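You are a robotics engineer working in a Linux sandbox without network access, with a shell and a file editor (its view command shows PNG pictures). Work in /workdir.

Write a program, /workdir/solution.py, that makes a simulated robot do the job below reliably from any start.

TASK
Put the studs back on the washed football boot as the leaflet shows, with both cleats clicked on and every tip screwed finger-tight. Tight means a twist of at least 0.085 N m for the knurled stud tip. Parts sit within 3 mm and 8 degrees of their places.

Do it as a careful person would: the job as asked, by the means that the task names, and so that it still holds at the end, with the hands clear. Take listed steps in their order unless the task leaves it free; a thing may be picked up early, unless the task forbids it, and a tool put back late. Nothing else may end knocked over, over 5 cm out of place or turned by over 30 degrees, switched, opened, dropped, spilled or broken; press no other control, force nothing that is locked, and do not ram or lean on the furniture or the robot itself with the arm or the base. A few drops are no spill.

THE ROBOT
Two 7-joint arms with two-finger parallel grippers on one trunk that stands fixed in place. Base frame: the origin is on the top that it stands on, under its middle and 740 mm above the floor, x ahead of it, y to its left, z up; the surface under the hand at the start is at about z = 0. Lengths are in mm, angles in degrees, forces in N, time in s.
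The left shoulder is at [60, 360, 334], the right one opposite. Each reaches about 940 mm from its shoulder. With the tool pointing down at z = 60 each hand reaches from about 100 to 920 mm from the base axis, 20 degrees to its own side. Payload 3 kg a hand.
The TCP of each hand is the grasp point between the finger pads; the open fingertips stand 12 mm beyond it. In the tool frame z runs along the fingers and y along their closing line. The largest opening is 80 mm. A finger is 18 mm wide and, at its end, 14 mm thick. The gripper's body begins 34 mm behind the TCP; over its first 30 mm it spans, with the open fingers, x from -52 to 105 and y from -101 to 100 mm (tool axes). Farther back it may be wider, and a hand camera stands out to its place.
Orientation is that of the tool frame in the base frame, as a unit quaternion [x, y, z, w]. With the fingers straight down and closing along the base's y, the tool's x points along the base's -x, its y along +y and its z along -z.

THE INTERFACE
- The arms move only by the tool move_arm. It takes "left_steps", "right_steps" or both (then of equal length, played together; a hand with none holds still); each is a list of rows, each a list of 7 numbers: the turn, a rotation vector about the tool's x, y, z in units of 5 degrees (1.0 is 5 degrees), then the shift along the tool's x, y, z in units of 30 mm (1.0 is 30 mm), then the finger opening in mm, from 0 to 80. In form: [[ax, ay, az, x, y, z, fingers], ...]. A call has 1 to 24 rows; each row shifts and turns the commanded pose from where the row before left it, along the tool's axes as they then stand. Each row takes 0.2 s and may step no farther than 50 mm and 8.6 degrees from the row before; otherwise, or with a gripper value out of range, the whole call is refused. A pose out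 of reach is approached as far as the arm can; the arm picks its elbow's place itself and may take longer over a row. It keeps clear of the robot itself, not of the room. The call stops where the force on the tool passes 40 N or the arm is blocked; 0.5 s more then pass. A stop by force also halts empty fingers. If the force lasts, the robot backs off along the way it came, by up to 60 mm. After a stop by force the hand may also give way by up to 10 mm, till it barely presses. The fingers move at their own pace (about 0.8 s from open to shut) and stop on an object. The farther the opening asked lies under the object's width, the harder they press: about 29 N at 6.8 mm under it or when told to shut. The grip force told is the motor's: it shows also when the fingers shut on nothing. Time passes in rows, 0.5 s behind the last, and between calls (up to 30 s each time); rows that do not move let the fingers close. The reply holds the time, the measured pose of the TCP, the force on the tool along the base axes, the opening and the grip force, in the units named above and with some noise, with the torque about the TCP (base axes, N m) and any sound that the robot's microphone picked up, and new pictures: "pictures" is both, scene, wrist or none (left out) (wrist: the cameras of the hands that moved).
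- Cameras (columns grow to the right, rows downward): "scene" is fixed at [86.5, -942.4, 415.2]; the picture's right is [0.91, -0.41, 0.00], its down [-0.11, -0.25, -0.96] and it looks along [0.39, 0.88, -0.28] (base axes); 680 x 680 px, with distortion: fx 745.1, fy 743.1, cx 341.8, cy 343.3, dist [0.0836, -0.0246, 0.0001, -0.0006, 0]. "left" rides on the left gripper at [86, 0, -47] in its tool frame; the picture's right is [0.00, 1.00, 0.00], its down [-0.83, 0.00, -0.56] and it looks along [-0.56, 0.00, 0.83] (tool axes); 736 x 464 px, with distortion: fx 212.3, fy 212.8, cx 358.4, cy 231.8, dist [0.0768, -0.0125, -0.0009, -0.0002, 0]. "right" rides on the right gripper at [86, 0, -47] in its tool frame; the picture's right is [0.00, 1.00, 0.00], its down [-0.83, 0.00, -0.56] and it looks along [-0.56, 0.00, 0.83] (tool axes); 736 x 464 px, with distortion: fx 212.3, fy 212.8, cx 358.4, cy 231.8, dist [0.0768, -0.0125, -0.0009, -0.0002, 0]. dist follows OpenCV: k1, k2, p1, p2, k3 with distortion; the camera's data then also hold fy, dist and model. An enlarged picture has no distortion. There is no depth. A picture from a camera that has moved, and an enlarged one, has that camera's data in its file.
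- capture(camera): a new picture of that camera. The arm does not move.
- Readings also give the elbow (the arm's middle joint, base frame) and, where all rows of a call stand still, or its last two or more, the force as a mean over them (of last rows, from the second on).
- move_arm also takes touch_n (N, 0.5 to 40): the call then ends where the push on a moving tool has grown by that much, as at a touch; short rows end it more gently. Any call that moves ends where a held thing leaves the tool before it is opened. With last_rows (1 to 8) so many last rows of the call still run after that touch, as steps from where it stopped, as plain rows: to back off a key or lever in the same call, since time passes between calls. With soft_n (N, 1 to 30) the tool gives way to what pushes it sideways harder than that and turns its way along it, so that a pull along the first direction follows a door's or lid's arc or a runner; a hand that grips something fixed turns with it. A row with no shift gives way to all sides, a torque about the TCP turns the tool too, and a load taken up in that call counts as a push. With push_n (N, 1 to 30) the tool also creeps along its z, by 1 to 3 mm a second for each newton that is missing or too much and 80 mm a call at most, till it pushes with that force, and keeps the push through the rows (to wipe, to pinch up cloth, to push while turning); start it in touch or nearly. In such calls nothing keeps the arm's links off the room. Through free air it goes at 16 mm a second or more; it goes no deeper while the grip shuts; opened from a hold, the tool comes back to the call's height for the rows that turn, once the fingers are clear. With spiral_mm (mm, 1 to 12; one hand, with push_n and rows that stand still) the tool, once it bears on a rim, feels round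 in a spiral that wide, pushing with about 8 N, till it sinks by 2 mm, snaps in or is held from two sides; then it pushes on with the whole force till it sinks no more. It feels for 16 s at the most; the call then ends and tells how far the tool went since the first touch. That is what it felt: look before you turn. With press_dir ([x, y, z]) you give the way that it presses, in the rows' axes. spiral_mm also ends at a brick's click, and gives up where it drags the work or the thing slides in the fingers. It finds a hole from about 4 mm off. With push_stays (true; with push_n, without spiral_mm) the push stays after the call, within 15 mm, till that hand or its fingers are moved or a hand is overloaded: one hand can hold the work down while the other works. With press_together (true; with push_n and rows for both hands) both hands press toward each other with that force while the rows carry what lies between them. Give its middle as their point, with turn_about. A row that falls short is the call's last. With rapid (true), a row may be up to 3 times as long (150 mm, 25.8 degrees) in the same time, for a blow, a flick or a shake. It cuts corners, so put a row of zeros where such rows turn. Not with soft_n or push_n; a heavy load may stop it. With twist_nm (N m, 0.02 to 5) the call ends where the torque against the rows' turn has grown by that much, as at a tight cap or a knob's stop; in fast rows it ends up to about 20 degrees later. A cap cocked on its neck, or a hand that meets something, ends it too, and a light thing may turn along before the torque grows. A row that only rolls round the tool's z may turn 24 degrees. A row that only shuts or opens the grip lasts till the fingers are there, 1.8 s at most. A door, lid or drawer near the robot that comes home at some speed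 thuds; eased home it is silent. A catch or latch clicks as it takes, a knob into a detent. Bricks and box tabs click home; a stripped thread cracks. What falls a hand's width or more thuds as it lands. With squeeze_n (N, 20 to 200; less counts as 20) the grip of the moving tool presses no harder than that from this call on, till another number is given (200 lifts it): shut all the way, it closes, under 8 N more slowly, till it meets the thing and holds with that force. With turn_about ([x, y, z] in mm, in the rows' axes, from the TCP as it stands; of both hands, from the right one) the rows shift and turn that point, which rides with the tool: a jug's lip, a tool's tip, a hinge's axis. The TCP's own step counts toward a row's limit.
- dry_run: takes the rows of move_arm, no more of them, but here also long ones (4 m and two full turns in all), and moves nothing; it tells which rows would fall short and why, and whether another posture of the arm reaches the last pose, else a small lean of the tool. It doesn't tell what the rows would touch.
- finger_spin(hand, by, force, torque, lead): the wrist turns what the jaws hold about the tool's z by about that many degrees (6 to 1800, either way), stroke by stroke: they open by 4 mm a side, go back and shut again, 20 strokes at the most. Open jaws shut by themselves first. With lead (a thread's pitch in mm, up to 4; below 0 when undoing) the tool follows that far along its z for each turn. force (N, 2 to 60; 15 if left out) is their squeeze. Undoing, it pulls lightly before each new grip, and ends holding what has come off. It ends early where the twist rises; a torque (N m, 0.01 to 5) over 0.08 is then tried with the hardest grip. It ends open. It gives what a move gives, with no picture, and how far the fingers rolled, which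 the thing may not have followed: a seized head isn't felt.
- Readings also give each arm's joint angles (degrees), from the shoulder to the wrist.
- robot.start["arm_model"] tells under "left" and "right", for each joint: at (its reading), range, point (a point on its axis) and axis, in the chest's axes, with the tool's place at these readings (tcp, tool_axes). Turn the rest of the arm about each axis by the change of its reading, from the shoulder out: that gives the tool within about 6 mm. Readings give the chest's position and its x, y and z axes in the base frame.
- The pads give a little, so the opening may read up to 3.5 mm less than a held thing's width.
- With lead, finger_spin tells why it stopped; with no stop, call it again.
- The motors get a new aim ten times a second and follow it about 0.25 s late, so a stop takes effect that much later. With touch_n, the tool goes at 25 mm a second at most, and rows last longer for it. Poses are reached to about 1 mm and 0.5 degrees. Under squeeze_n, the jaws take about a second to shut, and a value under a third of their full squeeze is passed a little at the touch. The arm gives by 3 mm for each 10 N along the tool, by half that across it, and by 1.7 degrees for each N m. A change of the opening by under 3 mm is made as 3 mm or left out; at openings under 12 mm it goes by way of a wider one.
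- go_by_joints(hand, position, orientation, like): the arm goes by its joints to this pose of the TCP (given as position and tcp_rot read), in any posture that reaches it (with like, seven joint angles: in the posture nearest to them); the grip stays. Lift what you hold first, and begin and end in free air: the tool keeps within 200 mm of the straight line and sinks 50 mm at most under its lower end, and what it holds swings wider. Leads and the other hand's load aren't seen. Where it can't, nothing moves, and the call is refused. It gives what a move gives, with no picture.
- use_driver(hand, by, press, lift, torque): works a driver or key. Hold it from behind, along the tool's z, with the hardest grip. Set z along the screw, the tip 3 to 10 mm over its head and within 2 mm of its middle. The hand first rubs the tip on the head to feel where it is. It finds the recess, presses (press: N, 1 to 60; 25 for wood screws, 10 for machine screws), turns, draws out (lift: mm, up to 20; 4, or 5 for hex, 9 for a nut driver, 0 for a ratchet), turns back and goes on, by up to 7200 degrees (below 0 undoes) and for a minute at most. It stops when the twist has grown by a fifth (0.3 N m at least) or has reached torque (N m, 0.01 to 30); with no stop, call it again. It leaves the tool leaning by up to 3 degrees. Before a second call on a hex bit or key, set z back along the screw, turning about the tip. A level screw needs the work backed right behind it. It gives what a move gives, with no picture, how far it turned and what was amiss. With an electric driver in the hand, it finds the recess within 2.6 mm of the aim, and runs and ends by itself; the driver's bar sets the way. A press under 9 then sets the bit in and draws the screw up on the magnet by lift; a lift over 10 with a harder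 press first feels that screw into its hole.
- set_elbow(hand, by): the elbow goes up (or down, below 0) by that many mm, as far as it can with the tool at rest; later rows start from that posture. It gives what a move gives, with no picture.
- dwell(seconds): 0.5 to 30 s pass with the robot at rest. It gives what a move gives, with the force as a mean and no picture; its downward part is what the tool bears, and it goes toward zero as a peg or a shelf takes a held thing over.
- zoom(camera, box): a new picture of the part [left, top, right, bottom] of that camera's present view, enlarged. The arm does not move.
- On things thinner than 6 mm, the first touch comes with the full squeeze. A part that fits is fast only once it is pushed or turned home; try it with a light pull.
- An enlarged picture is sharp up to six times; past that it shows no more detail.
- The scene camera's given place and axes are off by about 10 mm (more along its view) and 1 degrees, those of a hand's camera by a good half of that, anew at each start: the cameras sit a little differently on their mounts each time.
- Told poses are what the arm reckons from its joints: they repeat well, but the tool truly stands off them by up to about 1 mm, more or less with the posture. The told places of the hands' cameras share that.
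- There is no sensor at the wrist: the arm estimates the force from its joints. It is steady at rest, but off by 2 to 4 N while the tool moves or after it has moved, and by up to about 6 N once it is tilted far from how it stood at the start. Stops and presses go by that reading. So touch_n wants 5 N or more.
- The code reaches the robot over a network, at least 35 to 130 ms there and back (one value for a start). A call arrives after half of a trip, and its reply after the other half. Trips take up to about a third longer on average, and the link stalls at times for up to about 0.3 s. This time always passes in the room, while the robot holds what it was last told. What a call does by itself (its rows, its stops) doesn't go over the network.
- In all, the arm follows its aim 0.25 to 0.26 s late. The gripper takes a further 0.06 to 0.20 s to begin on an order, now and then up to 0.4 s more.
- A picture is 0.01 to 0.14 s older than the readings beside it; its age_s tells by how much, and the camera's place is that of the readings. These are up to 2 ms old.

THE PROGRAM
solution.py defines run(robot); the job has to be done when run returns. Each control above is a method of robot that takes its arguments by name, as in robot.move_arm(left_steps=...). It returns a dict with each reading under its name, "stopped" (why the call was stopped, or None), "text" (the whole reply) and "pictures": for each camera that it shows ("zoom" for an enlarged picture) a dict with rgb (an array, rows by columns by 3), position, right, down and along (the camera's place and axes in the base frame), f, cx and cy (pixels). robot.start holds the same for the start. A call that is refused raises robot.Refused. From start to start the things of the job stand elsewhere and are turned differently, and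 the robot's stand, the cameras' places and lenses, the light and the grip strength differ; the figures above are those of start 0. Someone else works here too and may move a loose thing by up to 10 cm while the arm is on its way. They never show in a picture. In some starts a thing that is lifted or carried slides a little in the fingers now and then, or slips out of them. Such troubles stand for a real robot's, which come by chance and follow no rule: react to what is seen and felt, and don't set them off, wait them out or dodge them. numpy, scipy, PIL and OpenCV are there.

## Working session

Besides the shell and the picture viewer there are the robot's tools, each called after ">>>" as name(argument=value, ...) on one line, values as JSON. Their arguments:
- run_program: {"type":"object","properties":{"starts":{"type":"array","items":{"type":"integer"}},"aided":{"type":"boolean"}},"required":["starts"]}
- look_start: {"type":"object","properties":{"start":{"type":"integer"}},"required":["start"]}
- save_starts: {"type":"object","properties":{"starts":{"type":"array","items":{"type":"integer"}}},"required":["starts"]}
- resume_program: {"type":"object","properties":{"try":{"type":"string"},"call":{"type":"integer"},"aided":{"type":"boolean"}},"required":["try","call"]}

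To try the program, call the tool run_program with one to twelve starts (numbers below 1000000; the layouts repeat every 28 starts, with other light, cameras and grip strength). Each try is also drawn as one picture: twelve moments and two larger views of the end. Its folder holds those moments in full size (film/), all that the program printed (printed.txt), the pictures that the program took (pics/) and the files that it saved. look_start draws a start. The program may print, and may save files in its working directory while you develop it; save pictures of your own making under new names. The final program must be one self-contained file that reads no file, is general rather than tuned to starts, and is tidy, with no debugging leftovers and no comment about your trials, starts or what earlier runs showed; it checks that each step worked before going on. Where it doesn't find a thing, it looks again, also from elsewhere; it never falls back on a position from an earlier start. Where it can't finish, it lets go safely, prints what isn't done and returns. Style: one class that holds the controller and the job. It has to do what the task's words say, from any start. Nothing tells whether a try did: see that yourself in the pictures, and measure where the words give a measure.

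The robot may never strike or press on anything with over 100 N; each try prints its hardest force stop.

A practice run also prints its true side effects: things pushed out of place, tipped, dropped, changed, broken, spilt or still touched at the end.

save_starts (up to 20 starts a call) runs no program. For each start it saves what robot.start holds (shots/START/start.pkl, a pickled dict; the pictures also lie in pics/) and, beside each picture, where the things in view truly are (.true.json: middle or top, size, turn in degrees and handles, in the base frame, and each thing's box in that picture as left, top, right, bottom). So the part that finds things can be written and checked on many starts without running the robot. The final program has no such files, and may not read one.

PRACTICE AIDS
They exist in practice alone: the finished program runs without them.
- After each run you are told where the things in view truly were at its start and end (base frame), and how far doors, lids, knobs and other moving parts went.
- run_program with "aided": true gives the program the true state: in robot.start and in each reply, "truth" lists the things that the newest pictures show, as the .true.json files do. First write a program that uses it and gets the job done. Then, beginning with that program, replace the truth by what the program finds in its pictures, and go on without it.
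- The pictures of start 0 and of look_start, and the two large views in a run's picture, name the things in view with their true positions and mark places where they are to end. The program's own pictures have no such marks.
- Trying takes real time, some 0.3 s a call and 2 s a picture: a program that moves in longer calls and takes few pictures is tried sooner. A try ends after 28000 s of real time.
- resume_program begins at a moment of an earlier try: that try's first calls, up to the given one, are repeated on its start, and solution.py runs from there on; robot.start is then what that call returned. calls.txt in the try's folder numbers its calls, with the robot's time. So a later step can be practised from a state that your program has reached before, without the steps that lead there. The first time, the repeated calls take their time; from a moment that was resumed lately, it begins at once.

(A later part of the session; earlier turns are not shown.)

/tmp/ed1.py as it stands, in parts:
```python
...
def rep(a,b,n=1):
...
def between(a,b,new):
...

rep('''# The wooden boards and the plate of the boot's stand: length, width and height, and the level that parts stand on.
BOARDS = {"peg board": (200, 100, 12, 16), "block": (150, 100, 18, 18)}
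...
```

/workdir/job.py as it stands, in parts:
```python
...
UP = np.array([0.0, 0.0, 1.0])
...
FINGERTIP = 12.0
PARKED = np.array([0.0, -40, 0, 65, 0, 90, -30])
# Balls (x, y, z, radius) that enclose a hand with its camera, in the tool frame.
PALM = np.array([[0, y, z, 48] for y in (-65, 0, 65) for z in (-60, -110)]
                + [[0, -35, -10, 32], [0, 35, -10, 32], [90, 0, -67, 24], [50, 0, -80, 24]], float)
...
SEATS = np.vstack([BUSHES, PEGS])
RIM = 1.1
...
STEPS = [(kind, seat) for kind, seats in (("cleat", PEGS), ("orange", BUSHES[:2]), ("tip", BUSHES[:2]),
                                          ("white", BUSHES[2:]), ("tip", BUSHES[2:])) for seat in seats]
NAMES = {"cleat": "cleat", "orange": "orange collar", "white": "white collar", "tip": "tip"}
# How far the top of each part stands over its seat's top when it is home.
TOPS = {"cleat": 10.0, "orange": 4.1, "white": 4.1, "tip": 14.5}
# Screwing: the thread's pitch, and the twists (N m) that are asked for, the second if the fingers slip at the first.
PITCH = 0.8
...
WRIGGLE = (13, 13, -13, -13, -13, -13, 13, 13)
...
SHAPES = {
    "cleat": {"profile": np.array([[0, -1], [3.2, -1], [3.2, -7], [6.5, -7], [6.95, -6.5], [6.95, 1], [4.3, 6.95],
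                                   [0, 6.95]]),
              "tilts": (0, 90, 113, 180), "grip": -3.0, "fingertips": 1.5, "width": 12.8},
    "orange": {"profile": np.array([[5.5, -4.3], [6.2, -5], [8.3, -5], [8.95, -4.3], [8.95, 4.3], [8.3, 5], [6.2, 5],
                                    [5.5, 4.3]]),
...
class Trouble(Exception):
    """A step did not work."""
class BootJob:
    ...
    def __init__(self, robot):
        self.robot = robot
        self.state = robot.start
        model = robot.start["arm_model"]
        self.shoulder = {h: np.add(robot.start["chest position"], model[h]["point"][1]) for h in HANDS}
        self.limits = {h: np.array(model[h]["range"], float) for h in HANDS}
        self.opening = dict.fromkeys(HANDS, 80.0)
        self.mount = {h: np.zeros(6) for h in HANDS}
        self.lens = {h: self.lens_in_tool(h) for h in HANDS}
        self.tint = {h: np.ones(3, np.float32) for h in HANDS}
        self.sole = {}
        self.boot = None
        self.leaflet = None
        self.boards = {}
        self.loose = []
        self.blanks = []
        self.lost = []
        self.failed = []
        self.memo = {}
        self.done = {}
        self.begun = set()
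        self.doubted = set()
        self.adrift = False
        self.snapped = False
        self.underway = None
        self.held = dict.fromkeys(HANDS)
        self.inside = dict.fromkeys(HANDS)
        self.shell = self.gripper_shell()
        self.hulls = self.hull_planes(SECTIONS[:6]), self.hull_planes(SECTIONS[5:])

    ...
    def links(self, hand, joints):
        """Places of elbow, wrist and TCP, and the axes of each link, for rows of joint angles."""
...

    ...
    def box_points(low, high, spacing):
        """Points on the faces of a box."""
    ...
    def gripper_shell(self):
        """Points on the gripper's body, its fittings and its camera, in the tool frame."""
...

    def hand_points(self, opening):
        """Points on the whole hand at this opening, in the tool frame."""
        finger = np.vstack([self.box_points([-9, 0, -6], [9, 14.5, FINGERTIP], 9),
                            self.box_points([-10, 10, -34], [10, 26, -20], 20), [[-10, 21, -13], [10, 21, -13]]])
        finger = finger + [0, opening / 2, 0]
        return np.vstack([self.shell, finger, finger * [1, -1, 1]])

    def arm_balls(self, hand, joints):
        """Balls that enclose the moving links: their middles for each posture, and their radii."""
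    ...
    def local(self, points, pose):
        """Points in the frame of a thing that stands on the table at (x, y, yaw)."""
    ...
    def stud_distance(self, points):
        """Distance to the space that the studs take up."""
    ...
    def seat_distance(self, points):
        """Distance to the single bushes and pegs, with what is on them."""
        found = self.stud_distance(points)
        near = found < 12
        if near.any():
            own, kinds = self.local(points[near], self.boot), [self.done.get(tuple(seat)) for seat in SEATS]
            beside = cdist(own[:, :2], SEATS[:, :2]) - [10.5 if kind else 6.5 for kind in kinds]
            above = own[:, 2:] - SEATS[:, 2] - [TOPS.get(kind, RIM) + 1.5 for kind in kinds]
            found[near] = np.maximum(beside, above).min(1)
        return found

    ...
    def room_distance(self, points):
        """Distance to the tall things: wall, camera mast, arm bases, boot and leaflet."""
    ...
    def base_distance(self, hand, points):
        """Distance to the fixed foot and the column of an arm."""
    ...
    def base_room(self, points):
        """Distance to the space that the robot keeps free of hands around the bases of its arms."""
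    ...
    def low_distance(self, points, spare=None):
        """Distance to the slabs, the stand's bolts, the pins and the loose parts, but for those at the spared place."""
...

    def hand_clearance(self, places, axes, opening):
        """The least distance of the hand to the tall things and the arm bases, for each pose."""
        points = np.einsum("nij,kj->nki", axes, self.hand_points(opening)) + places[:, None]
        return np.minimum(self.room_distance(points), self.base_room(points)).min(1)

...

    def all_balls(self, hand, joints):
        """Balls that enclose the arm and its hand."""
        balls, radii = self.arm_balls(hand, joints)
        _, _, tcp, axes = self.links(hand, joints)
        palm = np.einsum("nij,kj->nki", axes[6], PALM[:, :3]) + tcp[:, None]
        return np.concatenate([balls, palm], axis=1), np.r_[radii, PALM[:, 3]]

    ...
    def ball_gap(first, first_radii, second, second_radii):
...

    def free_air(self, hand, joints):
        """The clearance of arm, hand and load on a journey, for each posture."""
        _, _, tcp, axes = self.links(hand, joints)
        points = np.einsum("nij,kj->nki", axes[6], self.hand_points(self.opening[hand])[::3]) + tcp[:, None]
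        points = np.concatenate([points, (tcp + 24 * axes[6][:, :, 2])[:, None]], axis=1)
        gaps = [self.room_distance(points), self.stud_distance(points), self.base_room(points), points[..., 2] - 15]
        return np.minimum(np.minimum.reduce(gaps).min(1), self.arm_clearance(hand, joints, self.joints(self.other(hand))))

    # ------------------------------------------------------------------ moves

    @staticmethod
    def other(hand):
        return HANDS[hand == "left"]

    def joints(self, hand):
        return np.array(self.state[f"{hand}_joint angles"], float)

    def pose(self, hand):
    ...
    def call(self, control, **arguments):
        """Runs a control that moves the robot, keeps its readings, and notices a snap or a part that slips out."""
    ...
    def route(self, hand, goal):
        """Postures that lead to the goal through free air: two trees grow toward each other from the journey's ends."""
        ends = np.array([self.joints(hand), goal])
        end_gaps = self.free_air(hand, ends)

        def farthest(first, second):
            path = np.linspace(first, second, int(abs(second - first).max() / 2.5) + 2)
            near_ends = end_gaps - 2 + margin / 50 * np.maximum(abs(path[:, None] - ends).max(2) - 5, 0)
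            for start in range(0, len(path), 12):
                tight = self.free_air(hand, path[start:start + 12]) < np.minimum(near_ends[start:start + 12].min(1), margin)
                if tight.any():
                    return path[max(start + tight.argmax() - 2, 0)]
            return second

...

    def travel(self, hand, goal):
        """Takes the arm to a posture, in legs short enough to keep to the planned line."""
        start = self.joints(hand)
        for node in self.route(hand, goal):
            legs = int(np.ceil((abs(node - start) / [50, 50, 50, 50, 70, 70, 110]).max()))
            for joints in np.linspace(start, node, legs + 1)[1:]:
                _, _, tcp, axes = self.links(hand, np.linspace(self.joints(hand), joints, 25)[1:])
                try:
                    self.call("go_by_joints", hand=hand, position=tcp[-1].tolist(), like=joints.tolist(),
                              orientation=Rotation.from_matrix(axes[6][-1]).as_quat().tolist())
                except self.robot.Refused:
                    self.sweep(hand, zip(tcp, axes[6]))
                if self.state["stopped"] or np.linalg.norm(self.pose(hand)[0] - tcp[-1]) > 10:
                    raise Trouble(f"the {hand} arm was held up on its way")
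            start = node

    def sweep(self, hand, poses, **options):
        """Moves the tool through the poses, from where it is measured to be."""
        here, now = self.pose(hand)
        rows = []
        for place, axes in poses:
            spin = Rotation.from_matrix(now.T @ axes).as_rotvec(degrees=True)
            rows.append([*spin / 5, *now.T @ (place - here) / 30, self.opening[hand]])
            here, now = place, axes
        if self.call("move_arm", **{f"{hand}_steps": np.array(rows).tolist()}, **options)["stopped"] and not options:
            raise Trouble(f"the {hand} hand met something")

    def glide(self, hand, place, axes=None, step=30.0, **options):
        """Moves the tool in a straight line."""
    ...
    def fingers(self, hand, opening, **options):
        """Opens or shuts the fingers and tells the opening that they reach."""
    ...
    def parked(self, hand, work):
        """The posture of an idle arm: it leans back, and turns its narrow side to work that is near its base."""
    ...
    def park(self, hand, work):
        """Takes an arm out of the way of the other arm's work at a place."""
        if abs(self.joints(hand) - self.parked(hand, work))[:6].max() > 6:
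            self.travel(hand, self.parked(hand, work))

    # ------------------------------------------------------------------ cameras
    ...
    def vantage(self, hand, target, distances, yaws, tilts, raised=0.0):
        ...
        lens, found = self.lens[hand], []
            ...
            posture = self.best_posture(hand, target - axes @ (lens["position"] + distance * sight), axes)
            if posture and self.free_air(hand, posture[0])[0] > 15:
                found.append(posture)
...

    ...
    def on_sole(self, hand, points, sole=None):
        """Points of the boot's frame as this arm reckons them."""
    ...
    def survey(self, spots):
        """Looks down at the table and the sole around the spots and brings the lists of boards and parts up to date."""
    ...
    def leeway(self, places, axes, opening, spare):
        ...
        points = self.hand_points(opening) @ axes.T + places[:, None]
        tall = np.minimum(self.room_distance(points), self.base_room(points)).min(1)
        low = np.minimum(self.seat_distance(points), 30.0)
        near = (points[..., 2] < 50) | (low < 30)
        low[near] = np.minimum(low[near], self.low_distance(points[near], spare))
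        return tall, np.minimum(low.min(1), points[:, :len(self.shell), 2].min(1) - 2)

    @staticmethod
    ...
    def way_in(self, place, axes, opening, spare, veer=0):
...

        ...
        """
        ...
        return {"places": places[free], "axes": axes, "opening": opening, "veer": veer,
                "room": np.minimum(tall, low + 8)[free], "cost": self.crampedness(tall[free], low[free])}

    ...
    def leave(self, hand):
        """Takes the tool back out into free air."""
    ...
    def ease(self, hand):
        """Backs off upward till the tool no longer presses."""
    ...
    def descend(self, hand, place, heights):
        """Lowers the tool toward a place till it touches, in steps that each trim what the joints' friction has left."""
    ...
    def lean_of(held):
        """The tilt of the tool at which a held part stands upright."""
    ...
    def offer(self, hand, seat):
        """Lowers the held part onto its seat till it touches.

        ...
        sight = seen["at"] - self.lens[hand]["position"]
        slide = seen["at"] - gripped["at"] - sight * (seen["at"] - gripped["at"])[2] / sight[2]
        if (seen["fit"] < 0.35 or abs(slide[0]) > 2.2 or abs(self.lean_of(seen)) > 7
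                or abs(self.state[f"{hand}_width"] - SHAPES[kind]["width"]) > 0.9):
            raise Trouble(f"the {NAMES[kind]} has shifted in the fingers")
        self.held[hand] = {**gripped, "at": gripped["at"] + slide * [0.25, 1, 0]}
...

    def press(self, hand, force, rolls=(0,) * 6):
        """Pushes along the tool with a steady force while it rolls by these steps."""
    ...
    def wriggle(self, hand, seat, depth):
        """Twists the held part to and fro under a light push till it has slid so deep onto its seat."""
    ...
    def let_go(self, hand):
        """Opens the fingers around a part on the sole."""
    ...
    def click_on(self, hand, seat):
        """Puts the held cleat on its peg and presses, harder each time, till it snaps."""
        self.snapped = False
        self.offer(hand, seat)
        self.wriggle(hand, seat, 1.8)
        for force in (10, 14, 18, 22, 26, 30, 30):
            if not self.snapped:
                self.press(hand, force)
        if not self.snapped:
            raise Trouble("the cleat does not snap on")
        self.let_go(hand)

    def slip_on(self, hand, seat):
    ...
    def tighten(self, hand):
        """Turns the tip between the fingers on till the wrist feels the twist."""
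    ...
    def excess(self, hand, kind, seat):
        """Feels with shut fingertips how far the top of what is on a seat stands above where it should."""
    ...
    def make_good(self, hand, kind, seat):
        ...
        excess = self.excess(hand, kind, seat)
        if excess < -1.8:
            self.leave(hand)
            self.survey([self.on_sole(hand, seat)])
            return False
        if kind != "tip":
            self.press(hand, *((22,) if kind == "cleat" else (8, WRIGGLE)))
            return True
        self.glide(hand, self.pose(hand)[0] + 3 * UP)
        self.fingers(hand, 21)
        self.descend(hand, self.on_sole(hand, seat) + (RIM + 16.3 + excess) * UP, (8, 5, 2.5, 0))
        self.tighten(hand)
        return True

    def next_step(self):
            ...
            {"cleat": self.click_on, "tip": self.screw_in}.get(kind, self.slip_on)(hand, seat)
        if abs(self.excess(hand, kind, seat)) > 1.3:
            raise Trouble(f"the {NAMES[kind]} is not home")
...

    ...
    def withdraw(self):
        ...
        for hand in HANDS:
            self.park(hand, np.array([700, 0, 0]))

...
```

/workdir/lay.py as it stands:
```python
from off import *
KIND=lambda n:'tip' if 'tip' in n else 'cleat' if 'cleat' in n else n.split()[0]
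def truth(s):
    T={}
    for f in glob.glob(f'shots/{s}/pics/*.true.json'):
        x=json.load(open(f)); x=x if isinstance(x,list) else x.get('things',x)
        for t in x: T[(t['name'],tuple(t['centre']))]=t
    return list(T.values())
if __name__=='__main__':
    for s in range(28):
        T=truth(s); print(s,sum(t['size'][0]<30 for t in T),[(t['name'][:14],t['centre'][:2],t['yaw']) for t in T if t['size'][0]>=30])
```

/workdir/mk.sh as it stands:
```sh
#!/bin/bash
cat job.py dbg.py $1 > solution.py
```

```bash
cd /workdir && cp job.py v/job_ctx10a.py && cat > /tmp/ed10.py <<'EOF'
exec(open('/tmp/ed1.py').read().split("rep('''# The wooden")[0])
rep('''        finger = np.vstack([self.box_points([-9, 0, -6], [9, 14.5, FINGERTIP], 9),
                            self.box_points([-10, 10, -34], [10, 26, -20], 20), [[-10, 21, -13], [10, 21, -13]]])
        finger = finger + [0, opening / 2, 0]
        return np.vstack([self.shell, finger, finger * [1, -1, 1]])
''','''        finger = self.finger + [0, opening / 2, 0]
        return np.vstack([self.shell, finger, finger * [1, -1, 1]])
''')
rep('''    def hand_points(self, opening):
''','''    def finger_shell(self):
        """Points on one finger when the gripper is shut, in the tool frame."""
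        pad = [(x, y, z) for x in range(-9, 10, 3) for y in (0, 7.25, 14.5) for z in range(-6, 13, 3)
               if abs(x) == 9 or z == FINGERTIP]
        return np.vstack([pad, self.box_points([-10, 10, -34], [10, 26, -20], 20), [[-10, 21, -13], [10, 21, -13]]])

    def hand_points(self, opening):
''')
rep('''        self.shell = self.gripper_shell()
''','''        self.shell, self.finger = self.gripper_shell(), self.finger_shell()
''')
rep('''        """Distance to the single bushes and pegs, with what is on them."""
        found = self.stud_distance(points)
        near = found < 12
        if near.any():
            own, kinds = self.local(points[near], self.boot), [self.done.get(tuple(seat)) for seat in SEATS]
''','''        """Distance to the single bushes and pegs, with what may be on them."""
        found = self.stud_distance(points)
        near = found < 26
        if near.any():
            latest = {tuple(seat): kind for kind, seat in STEPS if (kind, *seat) in self.begun}
            own, kinds = self.local(points[near], self.boot), [latest.get(tuple(seat)) for seat in SEATS]
''')
between('''    def hand_clearance(self''','''    def all_balls''','''    def distances(self, points, spare=None):
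        """The least distances of each set of points to the tall things, the arm bases, the seats and the low things."""
        low = np.full(points.shape[:-1], 30.0)
        if self.boot is not None:
            near = (points[..., 2] < 50) | (self.stud_distance(points) < 30)
            low[near] = self.low_distance(points[near], spare)
        return np.min([self.room_distance(points), self.base_room(points), self.seat_distance(points), low], axis=2)

    def hand_clearance(self, places, axes, opening):
        """The least distance of the hand to the tall things and the arm bases, for each pose."""
        points = np.einsum("nij,kj->nki", axes, self.hand_points(opening)) + places[:, None]
        return np.minimum(self.room_distance(points), self.base_room(points)).min(1)

    def arm_distances(self, hand, joints, partner):
        """The least distances of the arm's links, in each posture, to the room, its own base, its hand and the other arm."""
        balls, radii = self.arm_balls(hand, joints)
        whole, whole_radii = self.all_balls(hand, joints)
        other = self.other(hand)
        room = np.minimum.reduce([self.room_distance(balls), self.stud_distance(balls) - 10, balls[..., 2] - 25,
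                                  self.base_distance(other, balls) - 15])
        return np.array([(room - radii).min(1), (self.base_distance(hand, balls[:, 10:]) - 15 - radii[10:]).min(1),
                         self.ball_gap(whole[:, len(radii):], PALM[:, 3], balls[:, :5], radii[:5]) + 15,
                         self.ball_gap(whole, whole_radii, *self.all_balls(other, partner)) - 10])

    def arm_clearance(self, hand, joints, partner):
        return self.arm_distances(hand, joints, partner).min(0)

''')
between('''    def free_air(self''','''    # ------------------------------------------------------------------ moves''','''    def free_air(self, hand, joints):
        """For each posture on a journey, all the clearances of hand, load and arm; the last is that to the other arm."""
        _, _, tcp, axes = self.links(hand, joints)
        loaded = np.vstack([self.hand_points(self.opening[hand]), [0, 0, 22]])
        points = np.einsum("nij,kj->nki", axes[6], loaded) + tcp[:, None]
        return np.vstack([self.distances(points), points[..., 2].min(1) - 15,
                          self.arm_distances(hand, joints, self.joints(self.other(hand)))]).T

''')
rep('''            near_ends = end_gaps - 2 + margin / 50 * np.maximum(abs(path[:, None] - ends).max(2) - 5, 0)
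            for start in range(0, len(path), 12):
                tight = self.free_air(hand, path[start:start + 12]) < np.minimum(near_ends[start:start + 12].min(1), margin)
''','''            away = np.maximum(abs(path[:, None] - ends).max(2, keepdims=True) - 5, 0)
            needed = np.minimum((end_gaps - 1.5 + margin / 50 * away).min(1), margin)
            for start in range(0, len(path), 8):
                tight = (self.free_air(hand, path[start:start + 8]) < needed[start:start + 8]).any(1)
''')
rep('''        """Postures that lead to the goal through free air: two trees grow toward each other from the journey's ends."""
''','''        """Postures that lead to the goal through free air: two trees grow toward each other from the journey's ends.

        Near an end, a clearance may be about as small as it is there.
        """
''')
between('''    def travel(self''','''    def sweep''','''    def legs(self, hand, goal):
        """The postures along a route, near enough to each other for the arm to keep to it."""
        nodes = [self.joints(hand), *self.route(hand, goal)]
        counts = np.ceil((abs(np.diff(nodes, axis=0)) / [50, 50, 50, 50, 70, 70, 110]).max(1) + 1e-6).astype(int)
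        return [joints for start, end, count in zip(nodes, nodes[1:], counts) for joints in np.linspace(start, end, count + 1)[1:]]

    def travel(self, hand, goal):
        """Takes the arm to a posture, and plans anew if it strays from its route."""
        legs = self.legs(hand, goal)
        for _ in range(40):
            joints = legs.pop(0)
            _, _, tcp, axes = self.links(hand, np.linspace(self.joints(hand), joints, 25)[1:])
            try:
                self.call("go_by_joints", hand=hand, position=tcp[-1].tolist(), like=joints.tolist(),
                          orientation=Rotation.from_matrix(axes[6][-1]).as_quat().tolist())
            except self.robot.Refused:
                self.sweep(hand, zip(tcp, axes[6]))
            if self.state["stopped"] or np.linalg.norm(self.pose(hand)[0] - tcp[-1]) > 10:
                break
            if not legs:
                return
            if abs(self.joints(hand) - joints).max() > 8:
                legs = self.legs(hand, goal)
        raise Trouble(f"the {hand} arm was held up on its way")

''')
rep('''        """Takes an arm out of the way of the other arm's work at a place."""
        if abs(self.joints(hand) - self.parked(hand, work))[:6].max() > 6:
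            self.travel(hand, self.parked(hand, work))
''','''        """Takes an arm out of the way of the other arm's work at a place; the other makes room first if need be."""
        goal = self.parked(hand, work)
        if abs(self.joints(hand) - goal)[:6].max() > 6:
            if self.free_air(hand, goal)[0, -1] < 12:
                self.travel(self.other(hand), self.parked(self.other(hand), AFAR))
            self.travel(hand, goal)
''')
rep('''self.park(hand, np.array([700, 0, 0]))''','''self.park(hand, AFAR)''')
rep('''PARKED = np.array([0.0, -40, 0, 65, 0, 90, -30])
''','''# The posture of an idle arm, and a place of work that is near neither arm's base.
PARKED = np.array([0.0, -40, 0, 65, 0, 90, -30])
AFAR = np.array([700.0, 0, 0])
''')
rep('''self.free_air(hand, posture[0])[0] > 15''','''self.free_air(hand, posture[0]).min() > 15''')
rep('''        tall = np.minimum(self.room_distance(points), self.base_room(points)).min(1)
        low = np.minimum(self.seat_distance(points), 30.0)
        near = (points[..., 2] < 50) | (low < 30)
        low[near] = np.minimum(low[near], self.low_distance(points[near], spare))
        return tall, np.minimum(low.min(1), points[:, :len(self.shell), 2].min(1) - 2)
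''','''        room, bases, seats, low = self.distances(points, spare)
        return np.minimum(room, bases), np.minimum.reduce([seats, low, points[:, :len(self.shell), 2].min(1) - 2])
''')
rep('''np.minimum(tall, low + 8)[free]''','''np.minimum(tall, low + 5)[free]''')
rep('''        slide = seen["at"] - gripped["at"] - sight * (seen["at"] - gripped["at"])[2] / sight[2]
        if (seen["fit"] < 0.35 or abs(slide[0]) > 2.2 or abs(self.lean_of(seen)) > 7
                or abs(self.state[f"{hand}_width"] - SHAPES[kind]["width"]) > 0.9):
''','''        change = seen["at"] - gripped["at"]
        slide = change - sight * change[2] / sight[2]
        if (seen["fit"] < 0.35 or min(abs(change[0]), abs(slide[0])) > (2.2 if kind == "tip" else 3.0)
                or abs(self.lean_of(seen)) > 7 or abs(self.state[f"{hand}_width"] - SHAPES[kind]["width"]) > 0.9):
''')
rep('''        """Puts the held cleat on its peg and presses, harder each time, till it snaps."""
        self.snapped = False
        self.offer(hand, seat)
        self.wriggle(hand, seat, 1.8)
        for force in (10, 14, 18, 22, 26, 30, 30):
            if not self.snapped:
                self.press(hand, force)
        if not self.snapped:
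            raise Trouble("the cleat does not snap on")
        self.let_go(hand)
''','''        """Stands the held cleat on its peg and presses it home."""
        self.snapped = False
        self.offer(hand, seat)
        self.wriggle(hand, seat, 1.8)
        self.let_go(hand)
        self.excess(hand, "cleat", seat)
        self.press_home(hand)

    def press_home(self, hand):
        """Presses on the cleat under the shut fingertips, harder each time, till it snaps."""
        for force in (10, 14, 18, 22, 26, 30, 30):
            if not self.snapped:
                self.press(hand, force)
        self.ease(hand)
        if not self.snapped:
            raise Trouble("the cleat does not snap on")
''')
rep('''        if excess < -1.8:
            self.leave(hand)
            self.survey([self.on_sole(hand, seat)])
            return False
        if kind != "tip":
            self.press(hand, *((22,) if kind == "cleat" else (8, WRIGGLE)))
            return True
        self.glide(hand, self.pose(hand)[0] + 3 * UP)
        self.fingers(hand, 21)
        self.descend(hand, self.on_sole(hand, seat) + (RIM + 16.3 + excess) * UP, (8, 5, 2.5, 0))
        self.tighten(hand)
        return True
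''','''        if excess < -SEATED:
            self.begun.remove((kind, *seat))
            self.leave(hand)
            self.survey([self.on_sole(hand, seat)])
            return False
        if kind == "cleat":
            self.press_home(hand)
        elif kind == "tip":
            self.glide(hand, self.pose(hand)[0] + 3 * UP)
            self.fingers(hand, 21)
            self.descend(hand, self.on_sole(hand, seat) + (RIM + 16.3 + excess) * UP, (8, 5, 2.5, 0))
            self.tighten(hand)
        else:
            self.press(hand, 8, WRIGGLE)
        return True
''')
rep('''seat)) > 1.3:''','''seat)) > SEATED:''')
rep('''# How far the top of each part stands over its seat's top when it is home.
TOPS = {"cleat": 10.0, "orange": 4.1, "white": 4.1, "tip": 14.5}
''','''# How far the top of each part stands over its seat's top when it is home, and by how much that may be missed.
TOPS = {"cleat": 10.0, "orange": 4.1, "white": 4.1, "tip": 14.5}
SEATED = 1.3
''')
open('job.py','w').write(s)
EOF
python3 /tmp/ed10.py && cat mock.py && grep -n "hand_clearance\|arm_clearance\|free_air" job.py dbg.py | cut -c1-120
```

```text
import sys,os
os.environ['OMP_NUM_THREADS']=os.environ['OPENBLAS_NUM_THREADS']='1'
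from off import *
from lay import KIND
DB=L('db.pkl')
class Mock(BootJob):
    def __init__(s,n,verbose=False):
        r=R(); r.start=L(f'shots/{n}/start.pkl'); super().__init__(r); d=DB[n]; s.verbose=verbose
        s.state=dict(r.start); s.boot=d['boot'].copy(); s.leaflet=d['leaflet']; s.boards=dict(d['boards']); s.sole={h:np.r_[s.boot,0] for h in HANDS}
        s.world=[]; s.notes=[]; s.picks=0; s.legs=0
        for t in d['parts']:
            tilt=min((0,51,90,135,180),key=lambda a:abs(a-t['tilt'])); h=HEAD.get((n,tilt),t['yaw'])
            p=s.resting(KIND(t['name']),np.array(t['centre']),s.turn(2,h)@s.turn(1,tilt)@UP)
            s.world.append({**p,'merit':1.5})
        s.survey([]); s.grip=dict.fromkeys(HANDS)
        for h in HANDS: s.setq(h,PARKED.copy())
    def setq(s,h,q):
        _,_,tcp,axes=s.links(h,q); s.state.update({f'{h}_joint angles':q.copy(),f'{h}_position':tcp[0],f'{h}_tcp_rot':Rotation.from_matrix(axes[6][0]).as_quat()})
    def get_bearings(s,h): pass
    def survey(s,spots):
        s.loose=[{**s.resting(p['kind'],p['at'],UP),'merit':1.5} for p in s.world]
    def call(s,control,**kw):
        s.state['stopped']=None; s.state['text']=''
        if control=='go_by_joints': s.setq(kw['hand'],np.array(kw['like'])); s.legs+=1
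        elif control=='finger_spin': s.state['stopped']='rose to the torque'
        elif control=='move_arm':
            h=[h for h in HANDS if f'{h}_steps' in kw][0]; p,a=s.pose(h); poses=[]
            for row in kw[f'{h}_steps']:
                p=p+a@row[3:6]*30; a=a@Rotation.from_rotvec(np.array(row[:3])*5,degrees=True).as_matrix(); poses.append((p,a))
            if all(not any(r[:2]) and not any(r[3:5]) and r[2] for r in kw[f'{h}_steps']):
                q=s.joints(h); q[6]+=MIRROR[h][6]*5*sum(r[2] for r in kw[f'{h}_steps']); s.setq(h,q)
            else:
                c=s.follow(h,s.joints(h),poses)
                if len(c)<=len(poses):
                    o=s.postures(h,p,a,0)
                    if not len(o): raise RuntimeError('unreachable')
                    q=o[np.linalg.norm(o-s.joints(h),axis=1).argmin()]
                    if abs(q-s.joints(h)).max()>45: s.notes.append(f'jump{abs(q-s.joints(h)).max():.0f}')
                    s.setq(h,q)
                else: s.setq(h,c[-1])
            if row[6]==0 and s.grip[h] is None:
                near=[w for w in s.world if np.linalg.norm(w['at']-p)<20]
                if near: s.world=[w for w in s.world if w is not near[0]]; s.grip[h]=s.in_tool(near[0],p,a); s.picks+=1
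            if row[6]>0 and s.grip[h] is not None:
                w=s.in_room(s.grip[h],p,a); s.grip[h]=None
                if w['at'][2]<100:
                    rests=min(SHAPES[w['kind']]['tilts'],key=lambda t:abs(t-s.tilt_of(w)))
                    s.world.append(s.resting(w['kind'],w['at'],s.turn(2,np.degrees(np.arctan2(*w['axis'][1::-1])))@s.turn(1,rests)@UP))
            s.state[f'{h}_width']=row[6] or (SHAPES[s.grip[h]['kind']]['width'] if s.grip[h] else 12.6)
        return s.state
    def examine(s,h,part):
        s.loose=[k for k in s.loose if k is not part]
        w=[w for w in s.world if np.linalg.norm(w['at']-part['at'])<12]
        if w: s.loose.append({**w[0],'merit':2.}); return s.loose[-1]
    def check_grip(s,h): s.held[h]={**s.grip[h],'fit':.6}; return s.held[h]
    def sight_seat(s,h,seat): return s.on_sole(h,seat)
    def wriggle(s,*a): pass
    def make_good(s,*a): return False
    def press(s,*a): s.snapped=True
    def excess(s,*a): return 0
    def pick(s,plan):
        p=plan['part']
        if plan['grip'][1:].any(): s.notes.append(f"{p['kind'][0]}{(p['at']-s.boot)[:2].round().astype(int)}{'/%d'%s.tilt_of(p) if s.tilt_of(p) else ''}:{plan['hand'][0]}{plan['grip'][1]:.0f}{'b%d'%plan['grip'][2] if plan['grip'][2] else ''}{'c%.0f'%plan['cost'] if plan['cost']>ROOMY else ''}")
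        return super().pick(plan)
    def choose(s,kind,hands):
        s.survey=lambda spots:(_ for _ in ()).throw(RuntimeError(f'NOPLAN {kind} {hands} '+' '.join(f"{(p['at']-s.boot)[:2].round()}/{s.tilt_of(p)}" for p in s.loose if p['kind']==kind)))
        try: return super().choose(kind,hands)
        finally: del s.survey
    def route(s,h,goal):
        t=time.process_time(); r=super().route(h,goal); t=time.process_time()-t
        if t>3 or len(r)>3: s.notes.append(f'R{len(r)}/{t:.0f}s')
        return r
    def screw_in(s,h,seat):
        if s.inside[h]['stroke']<200: s.notes.append(f"stroke{s.inside[h]['stroke']}")
        return super().screw_in(h,seat)
HEAD={(8,90):-172,(20,90):-87,(24,90):176,(11,90):102,(5,90):173,(26,90):77,(20,135):65}
def test(n):
    j=Mock(n); t=time.process_time(); bad=[]
    import signal,traceback
    def alarm(sig,fr): raise RuntimeError('NOPLAN TIMEOUT '+'>'.join(f.name for f in traceback.extract_stack(fr) if f.filename.endswith('job.py')))
    signal.signal(signal.SIGALRM,alarm); signal.alarm(int(os.environ.get('LIM',150)))
    while j.pending():
        kind,seat=j.pending()[0]
        try: j.persist(j.next_step)
        except Exception as e:
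            j.done[tuple(seat)]=kind
            bad.append(f'{kind}{seat[:2]}: {e}')
            if 'NOPLAN' in str(e) and kind=='tip': break
            for h in HANDS: j.held[h]=j.grip[h]=j.inside[h]=None; j.setq(h,PARKED)
    signal.alarm(0)
    return f"{n} cpu{time.process_time()-t:.0f} picks{j.picks} "+' '.join(j.notes)+(' BAD '+' | '.join(bad) if bad else '')
if __name__=='__main__':
    from multiprocessing import Pool
    with Pool(2) as p:
        for r in p.imap_unordered(test,[int(a) for a in sys.argv[1:]] or range(28)): print(r,flush=True)
job.py:376:    def hand_clearance(self, places, axes, opening):
job.py:392:    def arm_clearance(self, hand, joints, partner):
job.py:407:    def free_air(self, hand, joints):
job.py:446:        end_gaps = self.free_air(hand, ends)
job.py:453:                tight = (self.free_air(hand, path[start:start + 8]) < needed[start:start + 8]).any(1)
job.py:548:            gaps = self.arm_clearance(hand, options, self.parked(self.other(hand), place))
job.py:564:            if self.free_air(hand, goal)[0, -1] < 12:
job.py:665:            if posture and self.free_air(hand, posture[0]).min() > 15:
job.py:1134:        gaps = self.arm_clearance(hand, chain, self.parked(self.other(hand), way["places"][0]))
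job.py:1460:            free = ((self.arm_clearance(hand, rolled, idle) > 5) & (self.hand_clearance(tcp + 25 * UP, axes[
```

```bash
cd /workdir && sed -i 's/s\.legs/s.nlegs/g' mock.py && (LIM=500 timeout 570 python3 mock.py 10 26 1 18 25 6 2>&1 | cut -c1-330)
```

```text
26 cpu142 picks22 c[-63 183]:r9b0 c[ 35 188]:r-8 t[ -70 -240]:l-24c6 t[-24 190]:r8 t[-24 190]/90:r-5b10 t[210 160]/90:l47 R4/0s t[  59 -174]:l16 t[ -56 -157]:l8 t[  36 -382]:l-8
10 cpu156 picks23 c[-39 363]:l-8 o[  5 387]:l-8 o[  5 337]:l-8 t[ 79 -74]:r-29b-10c7 R5/0s t[-59  63]:r-28b-4c17 R4/1s w[  6 287]:l0 w[ 55 337]:l-8 t[  25 -154]:r-24 R4/0s t[-71 -66]:r-24
18 cpu99 picks18 t[-104 -124]:l-2b17c25 t[ -14 -170]:l23b12 t[ 62 -60]:l-30 t[  62 -147]:r-8
1 cpu144 picks20 c[-83 159]:r8 c[-54 369]:l47 o[135 369]:l-8 t[-72  32]:l-23b4 R3/4s R4/9s t[ -64 -365]:l-32b-1 t[ -91 -311]:l-30 R4/0s
25 cpu132 picks24 c[-47 159]:r30 o[-45 387]:r-8 t[-72 -12]:l-15b11c13 R5/1s t[  87 -126]:l-8 t[ 109 -383]:r-8 stroke70 t[ -33 -342]:r30
6 cpu121 picks21 c[-27 155]:r-30 t[ -56 -268]:r-8 t[ 89 -41]:l-8 t[ 119 -243]:r0 t[  66 -357]:r0 stroke60 t[88 24]:r-8
```

```bash
cd /workdir && ./mk.sh && cp job.py v/job_042.py
```

```text
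(no output)
```

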